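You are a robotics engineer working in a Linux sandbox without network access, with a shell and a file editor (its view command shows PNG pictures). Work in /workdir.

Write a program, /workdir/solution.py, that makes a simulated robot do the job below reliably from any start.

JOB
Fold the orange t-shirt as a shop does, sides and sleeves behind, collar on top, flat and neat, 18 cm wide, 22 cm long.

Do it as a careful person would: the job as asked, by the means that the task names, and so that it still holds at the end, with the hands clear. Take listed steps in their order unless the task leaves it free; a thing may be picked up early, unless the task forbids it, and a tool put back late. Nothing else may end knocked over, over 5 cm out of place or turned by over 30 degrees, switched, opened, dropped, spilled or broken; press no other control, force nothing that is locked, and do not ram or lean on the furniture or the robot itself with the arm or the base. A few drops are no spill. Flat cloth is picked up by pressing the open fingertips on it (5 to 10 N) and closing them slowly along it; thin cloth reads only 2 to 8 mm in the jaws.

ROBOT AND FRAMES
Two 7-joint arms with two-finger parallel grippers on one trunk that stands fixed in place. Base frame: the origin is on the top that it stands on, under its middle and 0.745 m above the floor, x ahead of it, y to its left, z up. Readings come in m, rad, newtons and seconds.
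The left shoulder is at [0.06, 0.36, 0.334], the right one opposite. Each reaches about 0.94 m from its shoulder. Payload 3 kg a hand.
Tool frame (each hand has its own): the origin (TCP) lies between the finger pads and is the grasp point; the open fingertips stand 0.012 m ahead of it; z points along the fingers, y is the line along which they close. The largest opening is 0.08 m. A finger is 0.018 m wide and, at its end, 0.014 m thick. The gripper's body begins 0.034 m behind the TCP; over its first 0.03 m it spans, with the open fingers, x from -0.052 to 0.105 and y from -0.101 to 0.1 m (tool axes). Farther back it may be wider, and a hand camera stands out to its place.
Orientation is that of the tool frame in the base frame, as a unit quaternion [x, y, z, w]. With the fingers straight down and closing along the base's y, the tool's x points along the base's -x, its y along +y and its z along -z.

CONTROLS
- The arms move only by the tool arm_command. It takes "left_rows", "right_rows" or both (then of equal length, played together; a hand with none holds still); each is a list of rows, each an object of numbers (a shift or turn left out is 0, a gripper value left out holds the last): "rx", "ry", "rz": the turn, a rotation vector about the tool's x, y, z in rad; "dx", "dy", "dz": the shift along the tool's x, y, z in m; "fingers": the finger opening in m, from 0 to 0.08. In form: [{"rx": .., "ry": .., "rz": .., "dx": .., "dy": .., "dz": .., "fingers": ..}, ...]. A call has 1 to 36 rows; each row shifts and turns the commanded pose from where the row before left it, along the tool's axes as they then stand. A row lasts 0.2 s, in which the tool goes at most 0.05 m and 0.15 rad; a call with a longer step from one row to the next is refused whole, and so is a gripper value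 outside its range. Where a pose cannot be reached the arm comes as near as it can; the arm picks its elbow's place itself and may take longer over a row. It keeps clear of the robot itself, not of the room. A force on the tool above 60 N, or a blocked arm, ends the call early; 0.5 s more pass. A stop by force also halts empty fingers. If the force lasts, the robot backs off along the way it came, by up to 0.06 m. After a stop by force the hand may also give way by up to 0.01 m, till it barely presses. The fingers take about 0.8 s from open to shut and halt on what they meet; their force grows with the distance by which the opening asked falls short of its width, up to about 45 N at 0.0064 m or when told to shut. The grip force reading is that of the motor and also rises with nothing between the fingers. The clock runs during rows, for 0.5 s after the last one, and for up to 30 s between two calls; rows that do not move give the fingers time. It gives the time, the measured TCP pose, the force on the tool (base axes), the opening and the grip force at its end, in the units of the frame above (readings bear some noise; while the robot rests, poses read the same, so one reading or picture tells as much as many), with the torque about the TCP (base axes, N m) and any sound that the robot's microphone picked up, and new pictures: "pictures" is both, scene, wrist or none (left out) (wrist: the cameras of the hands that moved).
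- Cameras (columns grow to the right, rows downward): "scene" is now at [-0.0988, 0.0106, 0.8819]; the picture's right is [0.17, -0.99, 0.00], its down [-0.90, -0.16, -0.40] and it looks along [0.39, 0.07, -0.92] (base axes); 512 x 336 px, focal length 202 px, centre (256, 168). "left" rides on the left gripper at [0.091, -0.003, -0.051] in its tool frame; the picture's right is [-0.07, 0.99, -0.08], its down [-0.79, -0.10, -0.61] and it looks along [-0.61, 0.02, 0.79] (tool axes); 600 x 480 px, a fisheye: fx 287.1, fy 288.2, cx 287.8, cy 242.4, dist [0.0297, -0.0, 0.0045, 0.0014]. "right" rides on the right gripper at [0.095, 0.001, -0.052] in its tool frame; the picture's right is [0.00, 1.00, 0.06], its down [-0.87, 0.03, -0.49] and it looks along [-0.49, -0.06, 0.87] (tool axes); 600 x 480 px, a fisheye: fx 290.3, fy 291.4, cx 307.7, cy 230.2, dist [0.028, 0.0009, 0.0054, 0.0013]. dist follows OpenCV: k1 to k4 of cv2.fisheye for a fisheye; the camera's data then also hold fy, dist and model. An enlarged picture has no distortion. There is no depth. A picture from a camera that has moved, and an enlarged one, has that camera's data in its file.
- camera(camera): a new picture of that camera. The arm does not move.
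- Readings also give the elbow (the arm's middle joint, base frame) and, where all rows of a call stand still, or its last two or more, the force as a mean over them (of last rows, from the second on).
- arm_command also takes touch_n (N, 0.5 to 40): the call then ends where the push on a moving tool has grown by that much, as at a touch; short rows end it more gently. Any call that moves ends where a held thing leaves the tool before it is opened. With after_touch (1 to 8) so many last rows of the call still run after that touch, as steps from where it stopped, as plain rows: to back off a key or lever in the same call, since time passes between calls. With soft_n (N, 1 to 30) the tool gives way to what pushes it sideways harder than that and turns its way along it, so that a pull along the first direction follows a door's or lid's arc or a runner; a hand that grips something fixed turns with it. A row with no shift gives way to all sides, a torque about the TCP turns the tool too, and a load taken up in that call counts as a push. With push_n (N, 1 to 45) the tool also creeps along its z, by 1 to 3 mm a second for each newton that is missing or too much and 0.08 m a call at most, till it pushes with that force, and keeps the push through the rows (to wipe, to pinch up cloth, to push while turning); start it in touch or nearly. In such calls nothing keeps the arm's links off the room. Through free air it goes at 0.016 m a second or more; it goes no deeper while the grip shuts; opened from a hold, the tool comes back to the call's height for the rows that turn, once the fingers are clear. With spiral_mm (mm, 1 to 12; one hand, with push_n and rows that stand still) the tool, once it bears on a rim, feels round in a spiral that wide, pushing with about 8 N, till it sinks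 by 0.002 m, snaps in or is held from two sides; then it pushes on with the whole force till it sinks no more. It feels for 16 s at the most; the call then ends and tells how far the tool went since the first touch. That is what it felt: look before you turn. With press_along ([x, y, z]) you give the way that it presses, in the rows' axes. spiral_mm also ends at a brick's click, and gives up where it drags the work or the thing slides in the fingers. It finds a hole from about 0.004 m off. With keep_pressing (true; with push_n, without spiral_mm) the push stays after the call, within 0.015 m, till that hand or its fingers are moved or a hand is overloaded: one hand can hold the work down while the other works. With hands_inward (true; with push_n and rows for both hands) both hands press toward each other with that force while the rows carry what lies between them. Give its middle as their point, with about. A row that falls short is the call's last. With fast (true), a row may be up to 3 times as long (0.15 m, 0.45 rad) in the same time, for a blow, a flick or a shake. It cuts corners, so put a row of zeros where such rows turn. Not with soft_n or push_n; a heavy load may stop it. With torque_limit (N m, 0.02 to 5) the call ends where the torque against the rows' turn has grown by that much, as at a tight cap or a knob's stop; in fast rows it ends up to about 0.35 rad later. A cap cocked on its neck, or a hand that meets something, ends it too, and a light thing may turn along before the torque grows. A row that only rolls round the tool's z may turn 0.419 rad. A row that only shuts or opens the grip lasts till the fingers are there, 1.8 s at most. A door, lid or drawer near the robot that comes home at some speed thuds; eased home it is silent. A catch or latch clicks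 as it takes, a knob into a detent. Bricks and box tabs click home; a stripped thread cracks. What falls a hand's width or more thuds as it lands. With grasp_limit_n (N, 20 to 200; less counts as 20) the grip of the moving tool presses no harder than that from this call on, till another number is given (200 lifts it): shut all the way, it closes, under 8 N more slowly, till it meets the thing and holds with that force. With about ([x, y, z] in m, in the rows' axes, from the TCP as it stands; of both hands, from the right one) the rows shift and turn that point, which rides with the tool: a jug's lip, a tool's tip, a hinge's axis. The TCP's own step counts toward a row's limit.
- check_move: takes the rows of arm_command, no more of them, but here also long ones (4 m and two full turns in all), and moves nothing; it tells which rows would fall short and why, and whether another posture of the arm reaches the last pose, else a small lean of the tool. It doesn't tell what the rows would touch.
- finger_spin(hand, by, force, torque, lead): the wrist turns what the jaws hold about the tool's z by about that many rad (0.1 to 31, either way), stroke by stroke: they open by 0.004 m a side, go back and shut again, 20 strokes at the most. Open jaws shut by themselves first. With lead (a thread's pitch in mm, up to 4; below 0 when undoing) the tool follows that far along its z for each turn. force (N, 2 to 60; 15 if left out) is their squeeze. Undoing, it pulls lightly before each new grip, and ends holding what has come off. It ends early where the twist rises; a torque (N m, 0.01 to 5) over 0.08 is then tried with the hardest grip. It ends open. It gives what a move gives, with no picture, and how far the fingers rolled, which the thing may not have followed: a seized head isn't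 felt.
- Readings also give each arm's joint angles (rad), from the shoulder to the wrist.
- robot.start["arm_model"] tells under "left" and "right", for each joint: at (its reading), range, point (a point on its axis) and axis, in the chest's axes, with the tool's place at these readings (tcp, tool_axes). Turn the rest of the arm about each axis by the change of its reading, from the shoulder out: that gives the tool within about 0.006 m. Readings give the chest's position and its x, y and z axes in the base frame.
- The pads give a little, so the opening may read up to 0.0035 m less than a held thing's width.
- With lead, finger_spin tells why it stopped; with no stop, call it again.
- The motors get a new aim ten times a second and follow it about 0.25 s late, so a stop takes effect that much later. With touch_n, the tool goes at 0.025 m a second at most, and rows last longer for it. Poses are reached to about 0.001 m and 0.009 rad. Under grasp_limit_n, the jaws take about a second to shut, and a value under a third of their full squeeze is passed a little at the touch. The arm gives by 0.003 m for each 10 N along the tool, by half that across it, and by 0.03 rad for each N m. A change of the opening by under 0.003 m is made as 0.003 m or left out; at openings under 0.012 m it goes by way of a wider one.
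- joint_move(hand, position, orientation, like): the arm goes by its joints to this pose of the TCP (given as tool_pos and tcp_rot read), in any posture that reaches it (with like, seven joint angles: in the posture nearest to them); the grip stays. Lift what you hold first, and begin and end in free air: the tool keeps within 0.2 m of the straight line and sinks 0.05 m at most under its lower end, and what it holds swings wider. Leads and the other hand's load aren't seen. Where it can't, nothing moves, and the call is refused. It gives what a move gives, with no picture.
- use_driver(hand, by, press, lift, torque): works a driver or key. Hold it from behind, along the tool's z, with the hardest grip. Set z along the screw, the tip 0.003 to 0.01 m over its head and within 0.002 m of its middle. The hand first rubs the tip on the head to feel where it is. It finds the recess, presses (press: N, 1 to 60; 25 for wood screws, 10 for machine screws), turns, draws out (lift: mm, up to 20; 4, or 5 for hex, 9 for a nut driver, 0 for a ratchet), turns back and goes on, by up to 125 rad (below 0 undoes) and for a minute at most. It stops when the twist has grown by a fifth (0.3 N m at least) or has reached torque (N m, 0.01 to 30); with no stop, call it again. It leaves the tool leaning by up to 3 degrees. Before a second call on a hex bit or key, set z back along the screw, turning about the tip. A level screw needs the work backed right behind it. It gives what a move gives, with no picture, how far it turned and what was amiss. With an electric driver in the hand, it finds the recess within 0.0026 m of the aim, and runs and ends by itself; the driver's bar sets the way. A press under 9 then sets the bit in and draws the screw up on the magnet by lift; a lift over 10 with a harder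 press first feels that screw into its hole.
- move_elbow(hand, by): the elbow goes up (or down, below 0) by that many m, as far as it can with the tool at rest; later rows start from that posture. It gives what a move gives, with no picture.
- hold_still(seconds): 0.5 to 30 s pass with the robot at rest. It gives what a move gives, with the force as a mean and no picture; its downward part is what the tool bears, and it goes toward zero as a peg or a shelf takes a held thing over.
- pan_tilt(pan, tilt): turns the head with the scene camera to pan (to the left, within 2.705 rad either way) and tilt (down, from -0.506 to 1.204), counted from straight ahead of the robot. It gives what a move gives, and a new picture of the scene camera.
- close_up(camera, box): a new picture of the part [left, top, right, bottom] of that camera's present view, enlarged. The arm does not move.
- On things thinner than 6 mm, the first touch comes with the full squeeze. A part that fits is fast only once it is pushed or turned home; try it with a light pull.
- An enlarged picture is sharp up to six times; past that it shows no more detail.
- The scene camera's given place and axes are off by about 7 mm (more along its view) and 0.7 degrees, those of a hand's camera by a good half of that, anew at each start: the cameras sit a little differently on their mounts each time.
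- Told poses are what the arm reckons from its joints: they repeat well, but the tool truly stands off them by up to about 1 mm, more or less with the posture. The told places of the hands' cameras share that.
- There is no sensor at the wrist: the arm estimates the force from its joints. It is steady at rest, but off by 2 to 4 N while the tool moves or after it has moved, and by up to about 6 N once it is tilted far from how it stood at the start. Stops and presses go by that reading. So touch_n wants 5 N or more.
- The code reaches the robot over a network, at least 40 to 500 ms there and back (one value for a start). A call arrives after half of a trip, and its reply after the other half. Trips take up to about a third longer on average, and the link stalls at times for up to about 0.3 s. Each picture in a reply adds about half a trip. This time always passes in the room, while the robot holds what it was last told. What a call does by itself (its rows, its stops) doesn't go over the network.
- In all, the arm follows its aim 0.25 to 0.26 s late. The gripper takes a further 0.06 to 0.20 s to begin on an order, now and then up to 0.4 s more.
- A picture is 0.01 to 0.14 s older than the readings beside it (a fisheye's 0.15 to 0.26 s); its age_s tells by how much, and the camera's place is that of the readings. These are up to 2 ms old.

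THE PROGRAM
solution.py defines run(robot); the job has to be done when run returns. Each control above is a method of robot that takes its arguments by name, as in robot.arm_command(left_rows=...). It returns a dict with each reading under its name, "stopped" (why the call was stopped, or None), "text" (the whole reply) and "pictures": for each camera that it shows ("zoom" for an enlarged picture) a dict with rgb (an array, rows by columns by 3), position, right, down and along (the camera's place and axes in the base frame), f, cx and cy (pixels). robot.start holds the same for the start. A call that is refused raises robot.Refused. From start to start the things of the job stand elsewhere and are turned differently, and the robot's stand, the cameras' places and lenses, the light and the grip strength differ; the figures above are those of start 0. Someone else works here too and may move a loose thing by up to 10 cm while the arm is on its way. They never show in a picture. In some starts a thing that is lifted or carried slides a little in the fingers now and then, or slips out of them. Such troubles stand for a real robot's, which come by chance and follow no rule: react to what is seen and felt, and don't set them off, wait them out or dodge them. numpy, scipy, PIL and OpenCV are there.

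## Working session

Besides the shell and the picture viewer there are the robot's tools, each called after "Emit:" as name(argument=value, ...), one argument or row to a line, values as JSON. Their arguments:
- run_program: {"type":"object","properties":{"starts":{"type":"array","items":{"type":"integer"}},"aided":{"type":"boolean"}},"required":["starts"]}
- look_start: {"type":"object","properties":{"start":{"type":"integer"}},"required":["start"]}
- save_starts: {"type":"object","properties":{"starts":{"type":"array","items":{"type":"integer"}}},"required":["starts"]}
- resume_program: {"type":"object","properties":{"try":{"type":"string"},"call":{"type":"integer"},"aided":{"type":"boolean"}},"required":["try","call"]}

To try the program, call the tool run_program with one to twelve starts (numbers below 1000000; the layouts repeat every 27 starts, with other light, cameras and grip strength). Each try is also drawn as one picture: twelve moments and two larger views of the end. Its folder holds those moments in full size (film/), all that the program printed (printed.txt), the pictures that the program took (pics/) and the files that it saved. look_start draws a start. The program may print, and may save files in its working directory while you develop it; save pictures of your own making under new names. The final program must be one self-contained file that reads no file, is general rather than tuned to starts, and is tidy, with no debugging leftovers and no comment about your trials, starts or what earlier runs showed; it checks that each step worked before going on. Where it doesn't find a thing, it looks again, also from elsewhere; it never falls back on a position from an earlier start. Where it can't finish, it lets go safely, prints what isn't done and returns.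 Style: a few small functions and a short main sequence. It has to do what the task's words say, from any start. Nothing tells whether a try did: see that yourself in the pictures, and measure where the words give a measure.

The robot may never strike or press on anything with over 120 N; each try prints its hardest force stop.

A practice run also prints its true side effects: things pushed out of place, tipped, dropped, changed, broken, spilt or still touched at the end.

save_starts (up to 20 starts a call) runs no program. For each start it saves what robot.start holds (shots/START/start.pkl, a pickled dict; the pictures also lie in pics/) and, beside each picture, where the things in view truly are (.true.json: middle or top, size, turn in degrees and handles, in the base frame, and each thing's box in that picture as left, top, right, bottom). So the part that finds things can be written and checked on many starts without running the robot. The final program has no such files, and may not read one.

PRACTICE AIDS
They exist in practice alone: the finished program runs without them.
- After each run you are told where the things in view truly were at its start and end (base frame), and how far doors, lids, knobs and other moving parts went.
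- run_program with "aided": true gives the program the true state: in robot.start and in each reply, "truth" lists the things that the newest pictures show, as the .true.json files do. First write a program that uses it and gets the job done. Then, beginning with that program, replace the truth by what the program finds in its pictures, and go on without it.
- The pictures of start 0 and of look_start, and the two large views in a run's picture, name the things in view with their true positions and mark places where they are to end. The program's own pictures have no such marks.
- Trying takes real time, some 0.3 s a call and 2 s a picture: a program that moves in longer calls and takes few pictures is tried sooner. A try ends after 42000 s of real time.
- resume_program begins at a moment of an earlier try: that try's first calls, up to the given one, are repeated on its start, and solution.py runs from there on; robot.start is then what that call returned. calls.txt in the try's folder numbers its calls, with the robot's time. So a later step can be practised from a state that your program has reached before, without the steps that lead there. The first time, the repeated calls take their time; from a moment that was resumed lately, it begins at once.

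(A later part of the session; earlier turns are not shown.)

```bash
cd /workdir; cat dev/wrap.py; echo ------; cat dev/v1.py; ls dev runs
```

```text
# ======== dev wrapper
import time as _time, json as _json, os as _os
_run = run
def _log(*a):
    with open('log.txt', 'a') as f: print(*a, file=f)
def _shirt(r): return next((t for t in (r.get('truth') or []) if 'shirt' in t['name']), None)
class _Spy:
    def __init__(s, robot):
        s._r = robot; s.start = robot.start; s.Refused = robot.Refused; s.n = 0; s.t0 = _time.time(); s.last = robot.start; s.sh = _shirt(robot.start)
    def __getattr__(s, name):
        def call(**kw):
            import inspect
            tag = '/'.join(f.function for f in inspect.stack()[1:7] if f.function not in ('command', 'move', 'inner', 'run', '<module>', 'main'))
            r = getattr(s._r, name)(**kw); s.n += 1
            if 'left_tool_pos' in r:
                s.last = r
                _log('#%d %s t=%.1f real=%.0f %s' % (s.n, tag, r['time'], _time.time() - s.t0, 'touch' if 'as much as was asked' in (r['stopped'] or '') else r['stopped'] or ''),
                     ' | '.join('%s %s F%s w%.4f' % (h[0], np.round(r[h + '_tool_pos'], 4).tolist(), r[h + '_force'], r[h + '_gripper_width']) for h in HANDS))
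                open('joints.txt', 'a').write('#%d %s %s %s %s\n' % (s.n, r['left_joint angles'], r['right_joint angles'], r['left_elbow'], r['right_elbow']))
                for line in r['text'].split('\n'):
                    if not line.startswith(('time', 'left_', 'right_', 'chest', 'head', 'pictures', 'stops so')) and 'joints allow' not in line and 'stopped' not in line: _log('     !', line[:250])
            sh = _shirt(r)
            if sh:
                if not s.sh or np.abs(np.array(sh['own_corners']) - s.sh['own_corners']).max() > 0.0015 or abs(sh['top_z'] - s.sh['top_z']) > 0.0015:
                    _log('     own', sh['own_corners'], 'neck', sh['neck'], 'top', sh['top_z'], 'corners', sh['corners'])
                s.sh = sh
                open('truth.jsonl', 'a').write(_json.dumps(dict(n=s.n, tag=tag, **sh)) + '\n')
            return r
        return call
def _hook(name, after):
    f = globals()[name]
    def inner(*a, **k):
        out = f(*a, **k); after(out, *a); return out
    globals()[name] = inner
def _true(sh):
    c = np.array(sh['own_corners']); d = c[3] - c[2] + c[0] - c[1]
    return Frame((c[0] + c[1]) / 2, np.arctan2(d[1], d[0]) - np.pi / 2)
def _surveyed(out, arms):
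    shirt, wall, spot = out
    _log('SURVEY', np.round(shirt.frame.origin, 4), 'ang %.1f scale %.3f' % (np.degrees(shirt.frame.angle), shirt.scale), 'mount', np.round(shirt.mount, 4), 'wall %.3f %.1f' % (wall.origin[0], np.degrees(wall.angle)), 'spot', np.round(spot.origin, 3), 'shift %.3f' % shift_needed(shirt, wall))
    if arms.robot.sh:
        T = _true(arms.robot.sh)
        _log('   ERR H', np.round(1000 * T.local(shirt.frame.at(HEM_GRIP, SIDE_GRIP)) - [1000 * HEM_GRIP, 1000 * SIDE_GRIP, 0], 1), 'S', np.round(1000 * T.local(shirt.frame.at(SHOULDER_GRIP * shirt.scale, SIDE_GRIP)) - [1000 * SHOULDER_GRIP, 1000 * SIDE_GRIP, 0], 1))
_state = {}
def _measured(out, arms, *a):
    _state['frame'] = out[0]; _state['arms'] = arms
    _log('MEASURE', np.round(out[0].origin, 3), 'ang %.1f w %.3f l %.3f' % (np.degrees(out[0].angle), out[1], out[2]))
    sh = arms.robot.sh
    if sh:
        L = lambda p: np.round(1000 * out[0].local(np.array(p))).astype(int).tolist()
        _log('   LOCAL own', L(sh['own_corners']), 'neck', L(sh['neck']), 'corners', L(sh['corners']), 'top %.0f' % (1000 * (sh['top_z'] - out[0].origin[2])))
    k = _state['k'] = _state.get('k', 0) + 1
    cv2.imwrite('measure%d.png' % k, arms.reading['pictures']['left']['rgb'][..., ::-1])
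_hook('survey', _surveyed); _hook('measure', _measured)
def _zoom(spy, name):
    pic = spy.camera(camera='scene')['pictures']['scene']; px = np.argwhere(cloth_mask(pic))[:, ::-1]
    c = (px.min(0) + px.max(0)) // 2; h = max(32, int((px.max(0) - px.min(0)).max() // 2 + 6))
    cv2.imwrite(name, spy.close_up(camera='scene', box=[int(v) for v in (*(c - h), *(c + h))])['pictures']['zoom']['rgb'][..., ::-1])
def run(robot):
    spy = _Spy(robot); _log('CWD', _os.getcwd())
    if '_variant' in globals(): _variant(robot)
    _run(spy)
    _zoom(spy, 'final.png')
------

def level(arms, frame):
    return Frame(np.r_[frame.origin[:2], np.mean([arms.pose[h][2] for h in HANDS]) - 0.0155], frame.angle)
def j_run(robot):
    arms = Arms(robot)
    try:
        arms.move({"right": PARKED["right"]}, fingers=OPENING)
        shirt, wall, spot = survey(arms)
        def mg(frame, way):
            return {hand: [frame.pose(along, side * J['b'], up, -side * np.pi / 2) for along, up in way] for hand, side in zip(HANDS, (1, -1))}
        F = Frame(shirt.frame.at(J['a']), shirt.frame.angle)
        above = mg(F, [(0, 0.24)])
        for hand in HANDS: arms.move({hand: above[hand]})
        arms.move(mg(F, [(0, 0.035)]))
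        pinch(arms, 7); F = level(arms, F)
        G = level(arms, Frame(wall.at(min(-0.135, 0.58 - wall.origin[0]) - 0.145, wall.local(F.origin)[1] + 0.02), wall.angle))
        arms.move(mg(F, HEM_UP[:1]), 0.022)
        arms.move(mg(G, HEM_UP[1:]), 0.022, pictures='both')
        arms.move(mg(G, [(0.145, 0.235), (0.025, 0.125), (-0.08, 0.03)]), 0.022)
        release(arms, -G.axes[0])
        arms.move({'left': PARKED['left']}); _zoom(robot, 'mid.png')
        near = Frame(G.at(0.03), G.angle)
        arms.move({"left": near.pose(-0.03, 0.0, 0.36, 0.0)})
        picture = arms.picture()
        points = on_table(picture, cloth_edge(picture), shirt.frame.origin[2] + 0.003, shirt.mount)
        turn = np.radians(cv2.minAreaRect(points[:, :2].astype(np.float32))[2]) - near.angle
        frame = Frame(near.origin, near.angle + (turn + np.pi / 4) % (np.pi / 2) - np.pi / 4)
        loc = frame.local(points); low, high = loc.min(0), loc.max(0); body = loc[loc[:, 0] < low[0] + 0.018, 1]
        C = Frame(frame.at(high[0], (body.min() + body.max()) / 2), frame.angle); length = high[0] - low[0]
        _measured((C, high[1] - low[1], length), arms)
        def sg(frame, way):
            return {"left": [frame.pose(-0.04, left, up, -np.pi, (0.15, 0.0)) for left, up in way],
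                    "right": [frame.pose(0.018 - length, left, up, 0, (-0.15, 0.0)) for left, up in way]}
        above = sg(C, [(J['side'], 0.24)])
        for hand in HANDS: arms.move({hand: above[hand]})
        arms.move(sg(C, [(J['side'], 0.04)]))
        pinch(arms, 7)
        T = Frame([0.41, 0.09, C.origin[2]], J['turn']); T = Frame(T.at(0.11), T.angle)
        arms.move(sg(C, [(J['side'], 0.08), (-0.02, 0.3)]), 0.025)
        arms.move(sg(T, [(-0.03, 0.385), (SIDES_OUT[0][0], 0.375)]), 0.02, pictures='both')
        for way in (SIDES_OUT, SIDES_APEX, [(-0.018, 0.08), (-0.052, 0.057), (-0.075, 0.037)]): arms.move(sg(T, way), 0.02)
        release(arms, -T.axes[1])
        check(arms, shirt, Frame(T.at(-0.11), T.angle))
    except (Unfinished, robot.Refused) as problem:
        let_go(arms)
        print(f"The shirt is not folded as asked: {problem}.")
def _variant(robot):
    s = int(_os.getcwd().split('start')[-1]); g = globals(); g['CLOTH_IN_JAWS'] = 0.001
    JV = {4: dict(b=0.10, a=0.222, side=-0.086, turn=0.6), 7: dict(b=0.12, a=0.222, side=-0.08, turn=0.6), 9: dict(b=0.10, a=0.226, side=-0.08, turn=0.6),
          19: dict(b=0.14, a=0.226, side=-0.086, turn=0.6), 21: dict(b=0.15, a=0.222, side=-0.086, turn=0.3), 25: dict(b=0.15, a=0.226, side=-0.08, turn=0.3)}
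    if s in JV: g['J'] = JV[s]; g['_run'] = j_run; return
    g.update(SIDE_GRIP=-0.08, SIDES_OUT=[(-0.10, 0.345), (0.115, 0.17), (0.125, 0.162)], SIDES_APEX=[(0.088, 0.178)], SIDES_BACK=[(-0.012, 0.075), (-0.048, 0.050), (-0.072, 0.027)])
    g.update({5: dict(MIDDLE_GRIP=0.213), 13: dict(MIDDLE_GRIP=0.207), 17: dict(MIDDLE_GRIP=0.213, OPENING=0.065), 20: dict(MIDDLE_GRIP=0.207, OPENING=0.065),
              22: dict(MIDDLE_GRIP=0.213, HEM_UP=[(0.055, 0.13)], HEM_DOWN=[(0.145, 0.245), (0.11, 0.215), (0.025, 0.13), (-0.08, 0.04)]),
              23: dict(MIDDLE_GRIP=0.22, HEM_UP=[(0.055, 0.13)], HEM_DOWN=[(0.145, 0.235), (0.11, 0.21), (0.025, 0.13), (-0.08, 0.04)])}[s])
dev:
e1.py
e2.py
e3.py
e4.py
e5.py
e6.py
e7.py
e8.py
k1.py
lib.py
lib0.py
m.png
m1.png
m2.png
main.py
main_sidesfirst.py
mont.py
mont0.png
mont1.png
mont2.png
per.py
t1.py
t2.py
t3.py
t4.py
t5.py
t6.py
t7.py
t8.py
t9.py
top.py
tr.py
v1.py
wrap.py

runs:
002_start1
004_start11
005_start11
006_start11
007_start11
008_start11
009_start11
010_start11
011_start11
012_start11
013_start29
013_start33
013_start35
013_start38
013_start45
013_start53
014_start29
014_start33
014_start35
014_start39
014_start42
014_start45
014_start51
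014_start53
015_start0
015_start11
015_start12
015_start15
015_start18
015_start2
015_start20
015_start24
015_start26
015_start6
015_start8
015_start9
016_start4
017_start13
017_start17
017_start19
017_start20
017_start21
017_start22
017_start23
017_start25
017_start4
017_start5
017_start7
017_start9
```

```bash
cd /workdir; ls runs/017_start19 runs/017_start19/film; cat runs/017_start19/log.txt | cut -c1-260
```

```text
runs/017_start19:
calls.txt
film
film.png
final.png
joints.txt
log.txt
measure1.png
measure2.png
mid.png
pics
printed.txt
solution.py
truth.jsonl

runs/017_start19/film:
00_0s.png
01_10s.png
02_16s.png
03_32s.png
04_48s.png
05_61s.png
06_63s.png
07_80s.png
08_100s.png
09_114s.png
10_123s.png
11_126s.png
CWD /workdir/runs/017_start19
#1 j_run/_run_code t=3.6 real=2  l [0.4903, 0.4588, 0.268] F[0.0, 0.0, 0.0] w0.0800 | r [0.3296, -0.2701, 0.3602] F[-1.8, 0.2, 0.8] w0.0402
#3 survey/j_run t=9.6 real=6  l [0.4305, 0.1293, 0.369] F[-1.0, 1.5, -0.5] w0.0402 | r [0.3298, -0.27, 0.3602] F[-1.8, 0.3, 0.8] w0.0402
#4 picture/survey/j_run t=10.5 real=8  l [0.4303, 0.1294, 0.3688] F[-1.0, 1.1, -0.6] w0.0402 | r [0.3298, -0.27, 0.3602] F[-1.9, 0.2, 0.8] w0.0402
#5 survey/j_run t=16.4 real=12  l [0.3155, 0.1292, 0.3693] F[-0.2, 0.2, -1.2] w0.0402 | r [0.3299, -0.27, 0.3602] F[-1.9, 0.1, 1.0] w0.0402
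#6 picture/survey/j_run t=17.2 real=13  l [0.3155, 0.1292, 0.3692] F[-0.1, 0.4, -1.0] w0.0402 | r [0.3298, -0.27, 0.3602] F[-1.9, 0.3, 1.0] w0.0402
#7 survey/j_run t=19.3 real=14  l [0.4552, 0.1291, 0.2595] F[-2.4, -0.2, 0.8] w0.0402 | r [0.3299, -0.27, 0.3602] F[-1.9, 0.2, 0.9] w0.0402
#8 picture/survey/j_run t=20.1 real=16  l [0.4549, 0.1292, 0.2595] F[-2.2, -0.1, 0.8] w0.0402 | r [0.3299, -0.27, 0.3602] F[-1.9, 0.3, 1.0] w0.0402
SURVEY [0.1612 0.153  0.0032] ang -7.7 scale 0.986 mount [ 0.0022  0.0023  0.0086 -0.0008 -0.0002 -0.0022] wall 0.714 -6.3 spot [0.226 0.06  0.003] shift 0.000
   ERR H [ 1.7 -0.7  7.2] S [-4.3  1.   7.2]
#9 j_run/_run_code t=24.6 real=19  l [0.4035, 0.2608, 0.2429] F[-0.9, -2.1, -0.4] w0.0402 | r [0.3298, -0.27, 0.3602] F[-1.9, 0.2, 1.0] w0.0402
#10 j_run/_run_code t=27.3 real=21  l [0.4036, 0.2609, 0.243] F[-1.0, -2.3, -0.5] w0.0402 | r [0.3663, -0.0152, 0.2435] F[-1.7, -0.6, -0.2] w0.0402
#11 j_run/_run_code t=29.5 real=22  l [0.4025, 0.2611, 0.0369] F[-0.9, -1.2, 1.4] w0.0402 | r [0.366, -0.0154, 0.0383] F[-0.4, -0.3, 0.0] w0.0402
#12 to_height/touch/pinch/j_run t=32.4 real=31 touch l [0.4038, 0.2613, 0.0088] F[0.3, 0.7, 1.9] w0.0402 | r [0.3661, -0.0157, 0.0384] F[-0.4, -0.3, -0.1] w0.0402
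     own [[0.184, 0.319, -0.004], [0.137, -0.01, -0.001], [0.468, -0.144, -0.003], [0.537, 0.355, -0.002]] neck [0.59, 0.093, -0.004] top 0.002 corners [[0.537, 0.355, -0.002], [0.184, 0.319, -0.004], [0.137, -0.01, -0.001], [0.468, -0.144, -0.003]]
#13 to_height/touch/pinch/j_run t=35.4 real=63 touch l [0.4037, 0.2613, 0.009] F[0.3, 0.8, 0.8] w0.0402 | r [0.3662, -0.0154, 0.009] F[-0.2, -0.4, 0.9] w0.0402
#14 pinch/j_run/_run_code t=42.8 real=170  l [0.4042, 0.2607, 0.0082] F[-2.2, -0.8, 9.4] w0.0051 | r [0.3667, -0.0148, 0.0084] F[-0.7, -0.7, 7.2] w0.0055
     own [[0.203, 0.318, -0.004], [0.154, -0.011, -0.002], [0.447, -0.142, -0.002], [0.521, 0.357, -0.002]] neck [0.573, 0.095, -0.004] top 0.018 corners [[0.203, 0.318, -0.004], [0.154, -0.011, -0.002], [0.447, -0.142, -0.002], [0.521, 0.357, -0.002]]
#15 j_run/_run_code t=45.2 real=197  l [0.4581, 0.2555, 0.1207] F[-1.7, -0.6, -1.6] w0.0051 | r [0.4202, -0.0244, 0.1202] F[-2.2, -0.9, 0.9] w0.0055
     own [[0.316, 0.305, -0.004], [0.265, -0.023, -0.002], [0.421, -0.118, -0.005], [0.495, 0.348, -0.005]] neck [0.563, 0.096, -0.004] top 0.12 corners [[0.316, 0.305, -0.004], [0.265, -0.023, -0.002], [0.467, -0.097, -0.005], [0.528, 0.309, -0.005]]
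#16 j_run/_run_code t=48.5 real=226  l [0.6069, 0.2619, 0.2544] F[-1.5, -1.3, -1.6] w0.0051 | r [0.5763, -0.0203, 0.2542] F[-2.2, -1.1, -0.6] w0.0055
     own [[0.581, 0.287, 0.032], [0.556, -0.036, 0.024], [0.543, -0.088, 0.12], [0.58, 0.323, 0.111]] neck [0.6, 0.118, 0.047] top 0.254 corners [[0.64, 0.309, 0.103], [0.57, 0.324, 0.125], [0.532, -0.086, 0.126], [0.604, -0.076, 0.109]]
#17 j_run/_run_code t=53.1 real=270  l [0.3828, 0.2817, 0.0237] F[0.8, 0.2, 0.2] w0.0051 | r [0.3521, 0.0053, 0.0235] F[0.4, -1.2, -0.5] w0.0055
     own [[0.586, 0.287, -0.005], [0.553, -0.036, -0.004], [0.42, -0.06, -0.005], [0.466, 0.332, -0.005]] neck [0.553, 0.12, 0.01] top 0.022 corners [[0.586, 0.287, -0.005], [0.427, 0.35, 0.0], [0.383, -0.083, 0.004], [0.553, -0.036, -0.004]]
#18 release/j_run/_run_code t=54.5 real=284  l [0.3829, 0.2816, 0.0237] F[0.6, 0.1, 0.3] w0.0281 | r [0.3524, 0.0055, 0.0234] F[0.0, -1.3, -0.4] w0.0285
#19 release/j_run t=56.4 real=291  l [0.373, 0.2835, 0.0737] F[0.0, -0.2, -1.9] w0.0281 | r [0.3421, 0.0069, 0.0736] F[-0.7, -0.8, -0.6] w0.0285
#20 to_height/park/release/j_run t=58.4 real=293  l [0.3731, 0.2832, 0.2505] F[0.1, 0.3, -2.2] w0.0402 | r [0.3421, 0.0071, 0.2508] F[-0.1, -1.2, -0.7] w0.0406
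#21 park/release/j_run t=61.2 real=294  l [0.3734, 0.2829, 0.2512] F[0.1, -0.4, -2.6] w0.0402 | r [0.3292, -0.2688, 0.3615] F[-1.7, -2.1, 0.8] w0.0406
#22 j_run/_run_code t=63.0 real=295  l [0.3598, 0.3588, 0.3605] F[-0.2, -1.5, -0.9] w0.0402 | r [0.3292, -0.2686, 0.3614] F[-1.6, -2.2, 0.7] w0.0406
#25 j_run/_run_code t=66.8 real=298  l [0.4486, 0.1351, 0.3537] F[-1.4, 0.4, -0.6] w0.0402 | r [0.3292, -0.2688, 0.3614] F[-1.5, -2.2, 0.5] w0.0406
#26 picture/j_run/_run_code t=67.6 real=300  l [0.4486, 0.1349, 0.3537] F[-1.4, 0.2, -0.8] w0.0402 | r [0.3292, -0.2687, 0.3614] F[-1.6, -2.1, 0.6] w0.0406
MEASURE [ 0.574  0.126 -0.007] ang -5.2 w 0.466 l 0.226
   LOCAL own [[-3, 162, 2], [-7, -163, 3], [-137, -199, 2], [-126, 196, 2]] neck [-21, -7, 17] corners [[-3, 162, 2], [-166, 210, 6], [-175, -218, 8], [-7, -163, 3]] top 29
#27 j_run/_run_code t=73.7 real=303  l [0.5278, 0.0427, 0.2339] F[-1.1, 1.8, 0.3] w0.0402 | r [0.3292, -0.2687, 0.3614] F[-1.7, -2.2, 0.5] w0.0406
#28 j_run/_run_code t=77.8 real=306  l [0.5278, 0.0429, 0.2339] F[-1.3, 1.8, 0.3] w0.0402 | r [0.3588, 0.0598, 0.2331] F[-2.5, -1.3, 1.2] w0.0406
#29 j_run/_run_code t=80.0 real=307  l [0.5275, 0.0414, 0.0332] F[-0.4, -0.5, 0.2] w0.0402 | r [0.3579, 0.0591, 0.0329] F[-0.9, -0.1, 0.3] w0.0406
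#30 to_height/touch/pinch/j_run t=82.5 real=317 touch l [0.5281, 0.0413, 0.0121] F[-2.1, -0.3, 2.8] w0.0402 | r [0.3579, 0.0589, 0.0331] F[-1.0, -0.1, 0.2] w0.0406
     own [[0.586, 0.287, -0.005], [0.555, -0.033, -0.004], [0.42, -0.06, -0.005], [0.466, 0.332, -0.005]] neck [0.554, 0.12, 0.006] top 0.022 corners [[0.586, 0.287, -0.005], [0.428, 0.35, -0.001], [0.381, -0.076, 0.002], [0.555, -0.033, -0.004]]
#31 to_height/touch/pinch/j_run t=84.9 real=339 touch l [0.5281, 0.0414, 0.0124] F[-1.9, -0.2, 1.4] w0.0402 | r [0.3578, 0.0595, 0.0125] F[-1.0, -1.2, 3.7] w0.0402
#32 pinch/j_run/_run_code t=93.0 real=431  l [0.528, 0.0409, 0.0115] F[-0.6, 1.8, 6.8] w0.0043 | r [0.3582, 0.0596, 0.0123] F[-1.9, -0.4, 7.0] w0.0066
     own [[0.587, 0.269, -0.005], [0.55, -0.028, -0.004], [0.421, -0.061, -0.005], [0.468, 0.33, -0.005]] neck [0.553, 0.101, 0.005] top 0.024 corners [[0.587, 0.269, -0.005], [0.419, 0.333, 0.009], [0.375, -0.058, 0.009], [0.55, -0.028, -0.004]]
#33 j_run/_run_code t=97.0 real=476  l [0.532, 0.1105, 0.2889] F[0.1, -0.6, -0.8] w0.0043 | r [0.3645, 0.1248, 0.2907] F[-0.5, -0.4, -0.1] w0.0066
     own [[0.566, 0.102, 0.038], [0.564, 0.088, 0.213], [0.459, 0.082, 0.134], [0.484, 0.202, -0.005]] neck [0.554, 0.117, 0.215] top 0.293 corners [[0.573, 0.124, 0.163], [0.365, 0.172, 0.056], [0.358, 0.088, 0.22], [0.564, 0.082, 0.223]]
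#34 j_run/_run_code t=100.4 real=509  l [0.5248, 0.0467, 0.368] F[-1.8, 2.1, 1.1] w0.0039 | r [0.3846, -0.0475, 0.3665] F[-1.2, -0.5, -0.1] w0.0062
     own [[0.561, 0.063, 0.117], [0.566, 0.048, 0.294], [0.488, -0.019, 0.211], [0.461, 0.048, 0.04]] neck [0.538, 0.067, 0.294] top 0.371 corners [[0.549, 0.086, 0.242], [0.363, -0.014, 0.13], [0.403, -0.08, 0.294], [0.569, 0.044, 0.303]]
#35 j_run/_run_code t=105.2 real=549  l [0.3914, 0.2405, 0.1616] F[-0.4, -0.5, -0.1] w0.0039 | r [0.2524, 0.1462, 0.1597] F[-0.6, -2.1, 0.1] w0.0062
     own [[0.487, 0.164, 0.008], [0.437, 0.237, 0.089], [0.367, 0.158, 0.01], [0.446, 0.055, 0.002]] neck [0.409, 0.258, 0.089] top 0.165 corners [[0.421, 0.263, 0.138], [0.234, 0.145, 0.135], [0.343, 0.039, 0.002], [0.487, 0.164, 0.008]]
#36 j_run/_run_code t=107.0 real=564  l [0.4156, 0.2042, 0.1877] F[-1.0, 1.5, -1.7] w0.0039 | r [0.2764, 0.1101, 0.1844] F[-2.8, -0.7, -0.4] w0.0062
     own [[0.49, 0.16, 0.002], [0.458, 0.204, 0.114], [0.38, 0.14, 0.029], [0.446, 0.055, 0.001]] neck [0.432, 0.223, 0.114] top 0.19 corners [[0.446, 0.236, 0.061], [0.255, 0.127, 0.066], [0.343, 0.039, 0.002], [0.49, 0.16, 0.002]]
#37 j_run/_run_code t=110.6 real=597  l [0.5096, 0.0667, 0.0314] F[-1.5, 1.5, 1.1] w0.0039 | r [0.3694, -0.0279, 0.0291] F[-0.8, -0.7, -0.1] w0.0062
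     own [[0.497, 0.149, -0.005], [0.516, 0.118, -0.001], [0.398, 0.116, 0.008], [0.453, 0.047, -0.005]] neck [0.498, 0.126, 0.013] top 0.034 corners [[0.466, 0.213, 0.006], [0.279, 0.099, 0.01], [0.356, -0.038, 0.023], [0.545, 0.074, 0.01]]
#38 release/j_run/_run_code t=111.8 real=608  l [0.5096, 0.067, 0.0314] F[-1.0, 1.5, 0.7] w0.0281 | r [0.3696, -0.0281, 0.0292] F[-0.8, -1.0, -0.3] w0.0285
     own [[0.497, 0.149, -0.005], [0.516, 0.119, -0.002], [0.397, 0.119, 0.005], [0.453, 0.047, -0.005]] neck [0.496, 0.13, 0.016] top 0.034 corners [[0.464, 0.215, 0.005], [0.279, 0.1, 0.019], [0.363, -0.046, 0.011], [0.548, 0.07, 0.012]]
#39 release/j_run t=113.7 real=619  l [0.5155, 0.0588, 0.0816] F[-0.3, -0.1, -1.4] w0.0281 | r [0.3756, -0.0364, 0.0793] F[-2.0, -0.2, -0.7] w0.0285
     own [[0.497, 0.149, -0.005], [0.516, 0.119, -0.002], [0.397, 0.119, 0.006], [0.453, 0.047, -0.005]] neck [0.496, 0.13, 0.016] top 0.029 corners [[0.464, 0.215, 0.005], [0.279, 0.1, 0.02], [0.364, -0.047, 0.012], [0.55, 0.068, 0.008]]
#40 to_height/park/release/j_run t=115.7 real=621  l [0.5164, 0.0592, 0.2515] F[-1.5, 0.6, -1.3] w0.0402 | r [0.3757, -0.0356, 0.2498] F[-0.5, -0.8, -0.8] w0.0402
#41 park/release/j_run t=118.7 real=622  l [0.5164, 0.0592, 0.2512] F[-1.6, 0.4, -0.9] w0.0402 | r [0.329, -0.2702, 0.3597] F[-1.6, -1.3, -0.7] w0.0402
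#42 measure/check/j_run t=122.5 real=624  l [0.4105, 0.0897, 0.3548] F[1.7, -0.4, -0.1] w0.0402 | r [0.3291, -0.27, 0.3596] F[-1.6, -1.3, -0.8] w0.0402
#43 picture/measure/check/j_run t=123.3 real=626  l [0.4107, 0.0897, 0.3547] F[1.6, -0.3, -0.3] w0.0402 | r [0.3291, -0.27, 0.3596] F[-1.5, -1.3, -0.7] w0.0402
MEASURE [ 0.516  0.139 -0.007] ang 31.0 w 0.200 l 0.233
   LOCAL own [[-11, 19, 2], [-10, -17, 5], [-112, 44, 13], [-101, -46, 2]] neck [-22, 3, 23] corners [[-5, 92, 12], [-223, 89, 27], [-226, -81, 19], [-7, -78, 15]] top 36
#44 check/j_run t=126.0 real=627  l [0.36, 0.3605, 0.3612] F[-1.3, -1.2, -0.6] w0.0402 | r [0.3291, -0.27, 0.3596] F[-1.6, -1.3, -0.8] w0.0402
```

View /workdir/start0/pics/000_scene.png

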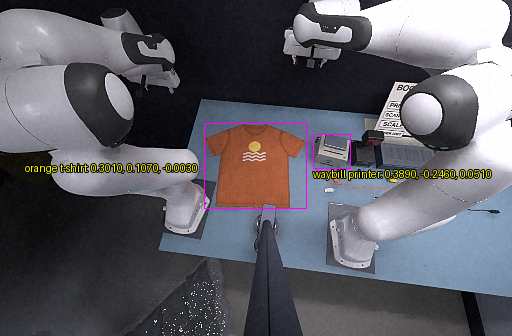

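View /workdir/runs/017_start19/film.png

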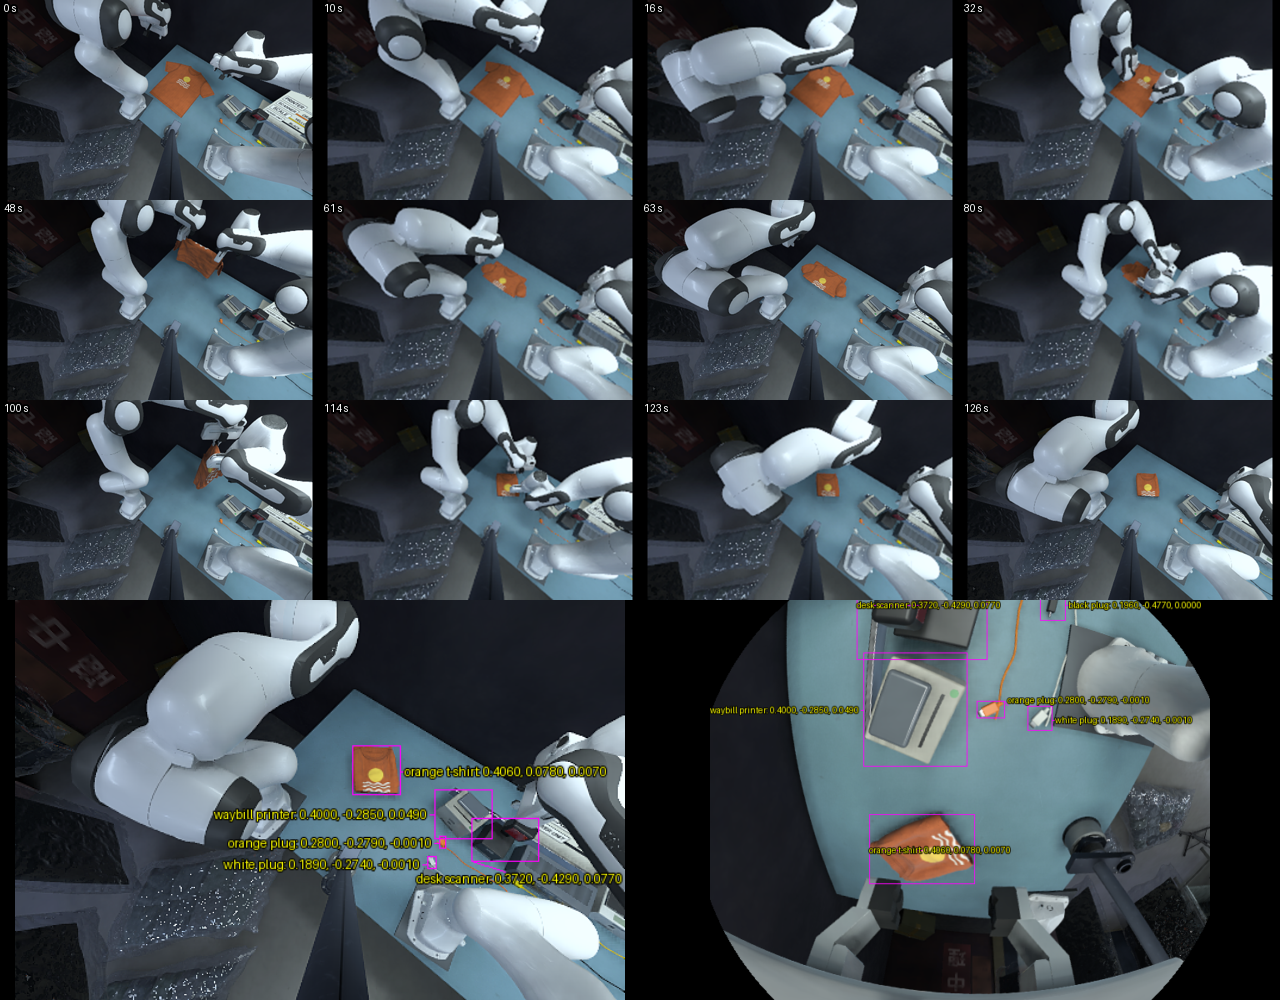

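```bash
cd /workdir; cat dev/mont.py dev/top.py dev/tr.py; python dev/mont.py dev/m.png 4 400 runs/017_start{4,7,9,19}/mid.png runs/017_start{4,7,9,19}/measure1.png runs/017_start{4,7,9,19}/final.png; tail -1 runs/017_start19/truth.jsonl
```

```text
import sys, numpy as np, cv2
from PIL import Image
out, cols, W = sys.argv[1], int(sys.argv[2]), int(sys.argv[3])
ims=[]
for f in sys.argv[4:]:
    im=Image.open(f).convert('RGB'); im=np.array(im.resize((W,int(im.height*W/im.width)),Image.LANCZOS))
    cv2.putText(im,'/'.join(f.split('/')[-3:])[-48:],(4,14),0,0.45,(255,255,0),1); ims.append(im)
rows=[]
for i in range(0,len(ims),cols):
    r=ims[i:i+cols]; H=max(a.shape[0] for a in r)
    r=[np.pad(a,((0,H-a.shape[0]),(0,0),(0,0))) for a in r]+[np.zeros((H,W,3),np.uint8)]*(cols-len(r))
    rows.append(np.hstack(r))
Image.fromarray(np.vstack(rows)).save(out)
import sys, json, pickle, numpy as np, cv2
from PIL import Image
sys.path.insert(0,'/workdir/dev')
from lib0 import project
def load(f):
    p=json.load(open(f[:-4]+'.json')); p={k:(np.array(v) if isinstance(v,list) else v) for k,v in p.items()}
    p['rgb']=np.array(Image.open(f).convert('RGB')); return p
def top(pic,z,xr=(-0.2,0.85),yr=(-0.5,0.65),res=0.002,grid=0.1):
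    xs=np.arange(xr[1],xr[0],-res); ys=np.arange(yr[1],yr[0],-res)
    X,Y=np.meshgrid(xs,ys,indexing='ij')
    uv=project(pic,np.stack([X.ravel(),Y.ravel(),np.full(X.size,z)],1)).reshape(*X.shape,2).astype(np.float32)
    im=cv2.remap(pic['rgb'],uv[...,0],uv[...,1],cv2.INTER_CUBIC)
    if grid:
        for x in np.arange(np.ceil(xr[0]/grid)*grid,xr[1],grid):
            for y in np.arange(np.ceil(yr[0]/grid)*grid,yr[1],grid):
                cv2.drawMarker(im,(int(round((yr[1]-y)/res)),int(round((xr[1]-x)/res))),(0,255,0) if abs(x)>1e-6 and abs(y)>1e-6 else (255,0,255),cv2.MARKER_CROSS,5)
    return im
if __name__=='__main__':
    ims=[]
    for s in map(int,sys.argv[1:]):
        d=pickle.load(open(f'shots/{s}/start.pkl','rb'))
        im=top(d['pictures']['scene'],-0.004,res=0.0025); cv2.putText(im,str(s),(5,25),0,0.8,(255,255,0),2); ims.append(im)
    Image.fromarray(np.vstack([np.hstack(ims[i:i+4]) for i in range(0,len(ims),4)])).save('dev/m.png')
import sys,json,re,numpy as np
sys.path.insert(0,'dev')
from main import Frame
run=sys.argv[1]; key=sys.argv[2]
for s in sys.argv[3:]:
    R=f'runs/{run}_start{s}'; m=re.search(r'MEASURE \[(.*?)\] ang (\S+)',open(R+'/log.txt').read())
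    T=[json.loads(l) for l in open(R+'/truth.jsonl')]
    o=np.array(m[1].split(),float); o[2]=T[0]['neck'][2]-0.001
    F=Frame(o,np.radians(float(m[2]))); L=lambda p: str(np.round(1000*F.local(np.array(p))).astype(int).tolist()).replace(' ','')
    print('==',s); last=None
    for t in T:
        if re.search(key,t['tag']):
            line=' '.join(['own',L(t['own_corners']),'neck',L(t['neck']),'cor',L(t['corners']),'top %d'%round(1000*(t['top_z']-o[2]))])
            if line!=last: print(t['n'],t['tag'][:7],line)
            last=line
{"n": 46, "tag": "_zoom/_run_code/_run_module_as_main", "name": "orange t-shirt", "centre": [0.406, 0.078, 0.007], "corners": [[0.464, 0.215, 0.005], [0.279, 0.1, 0.02], [0.364, -0.047, 0.012], [0.55, 0.068, 0.008]], "top_z": 0.029, "own_corners": [[0.497, 0.149, -0.005], [0.516, 0.119, -0.002], [0.397, 0.119, 0.006], [0.453, 0.047, -0.005]], "lies_open": 0.28, "neck": [0.496, 0.13, 0.016]}
```

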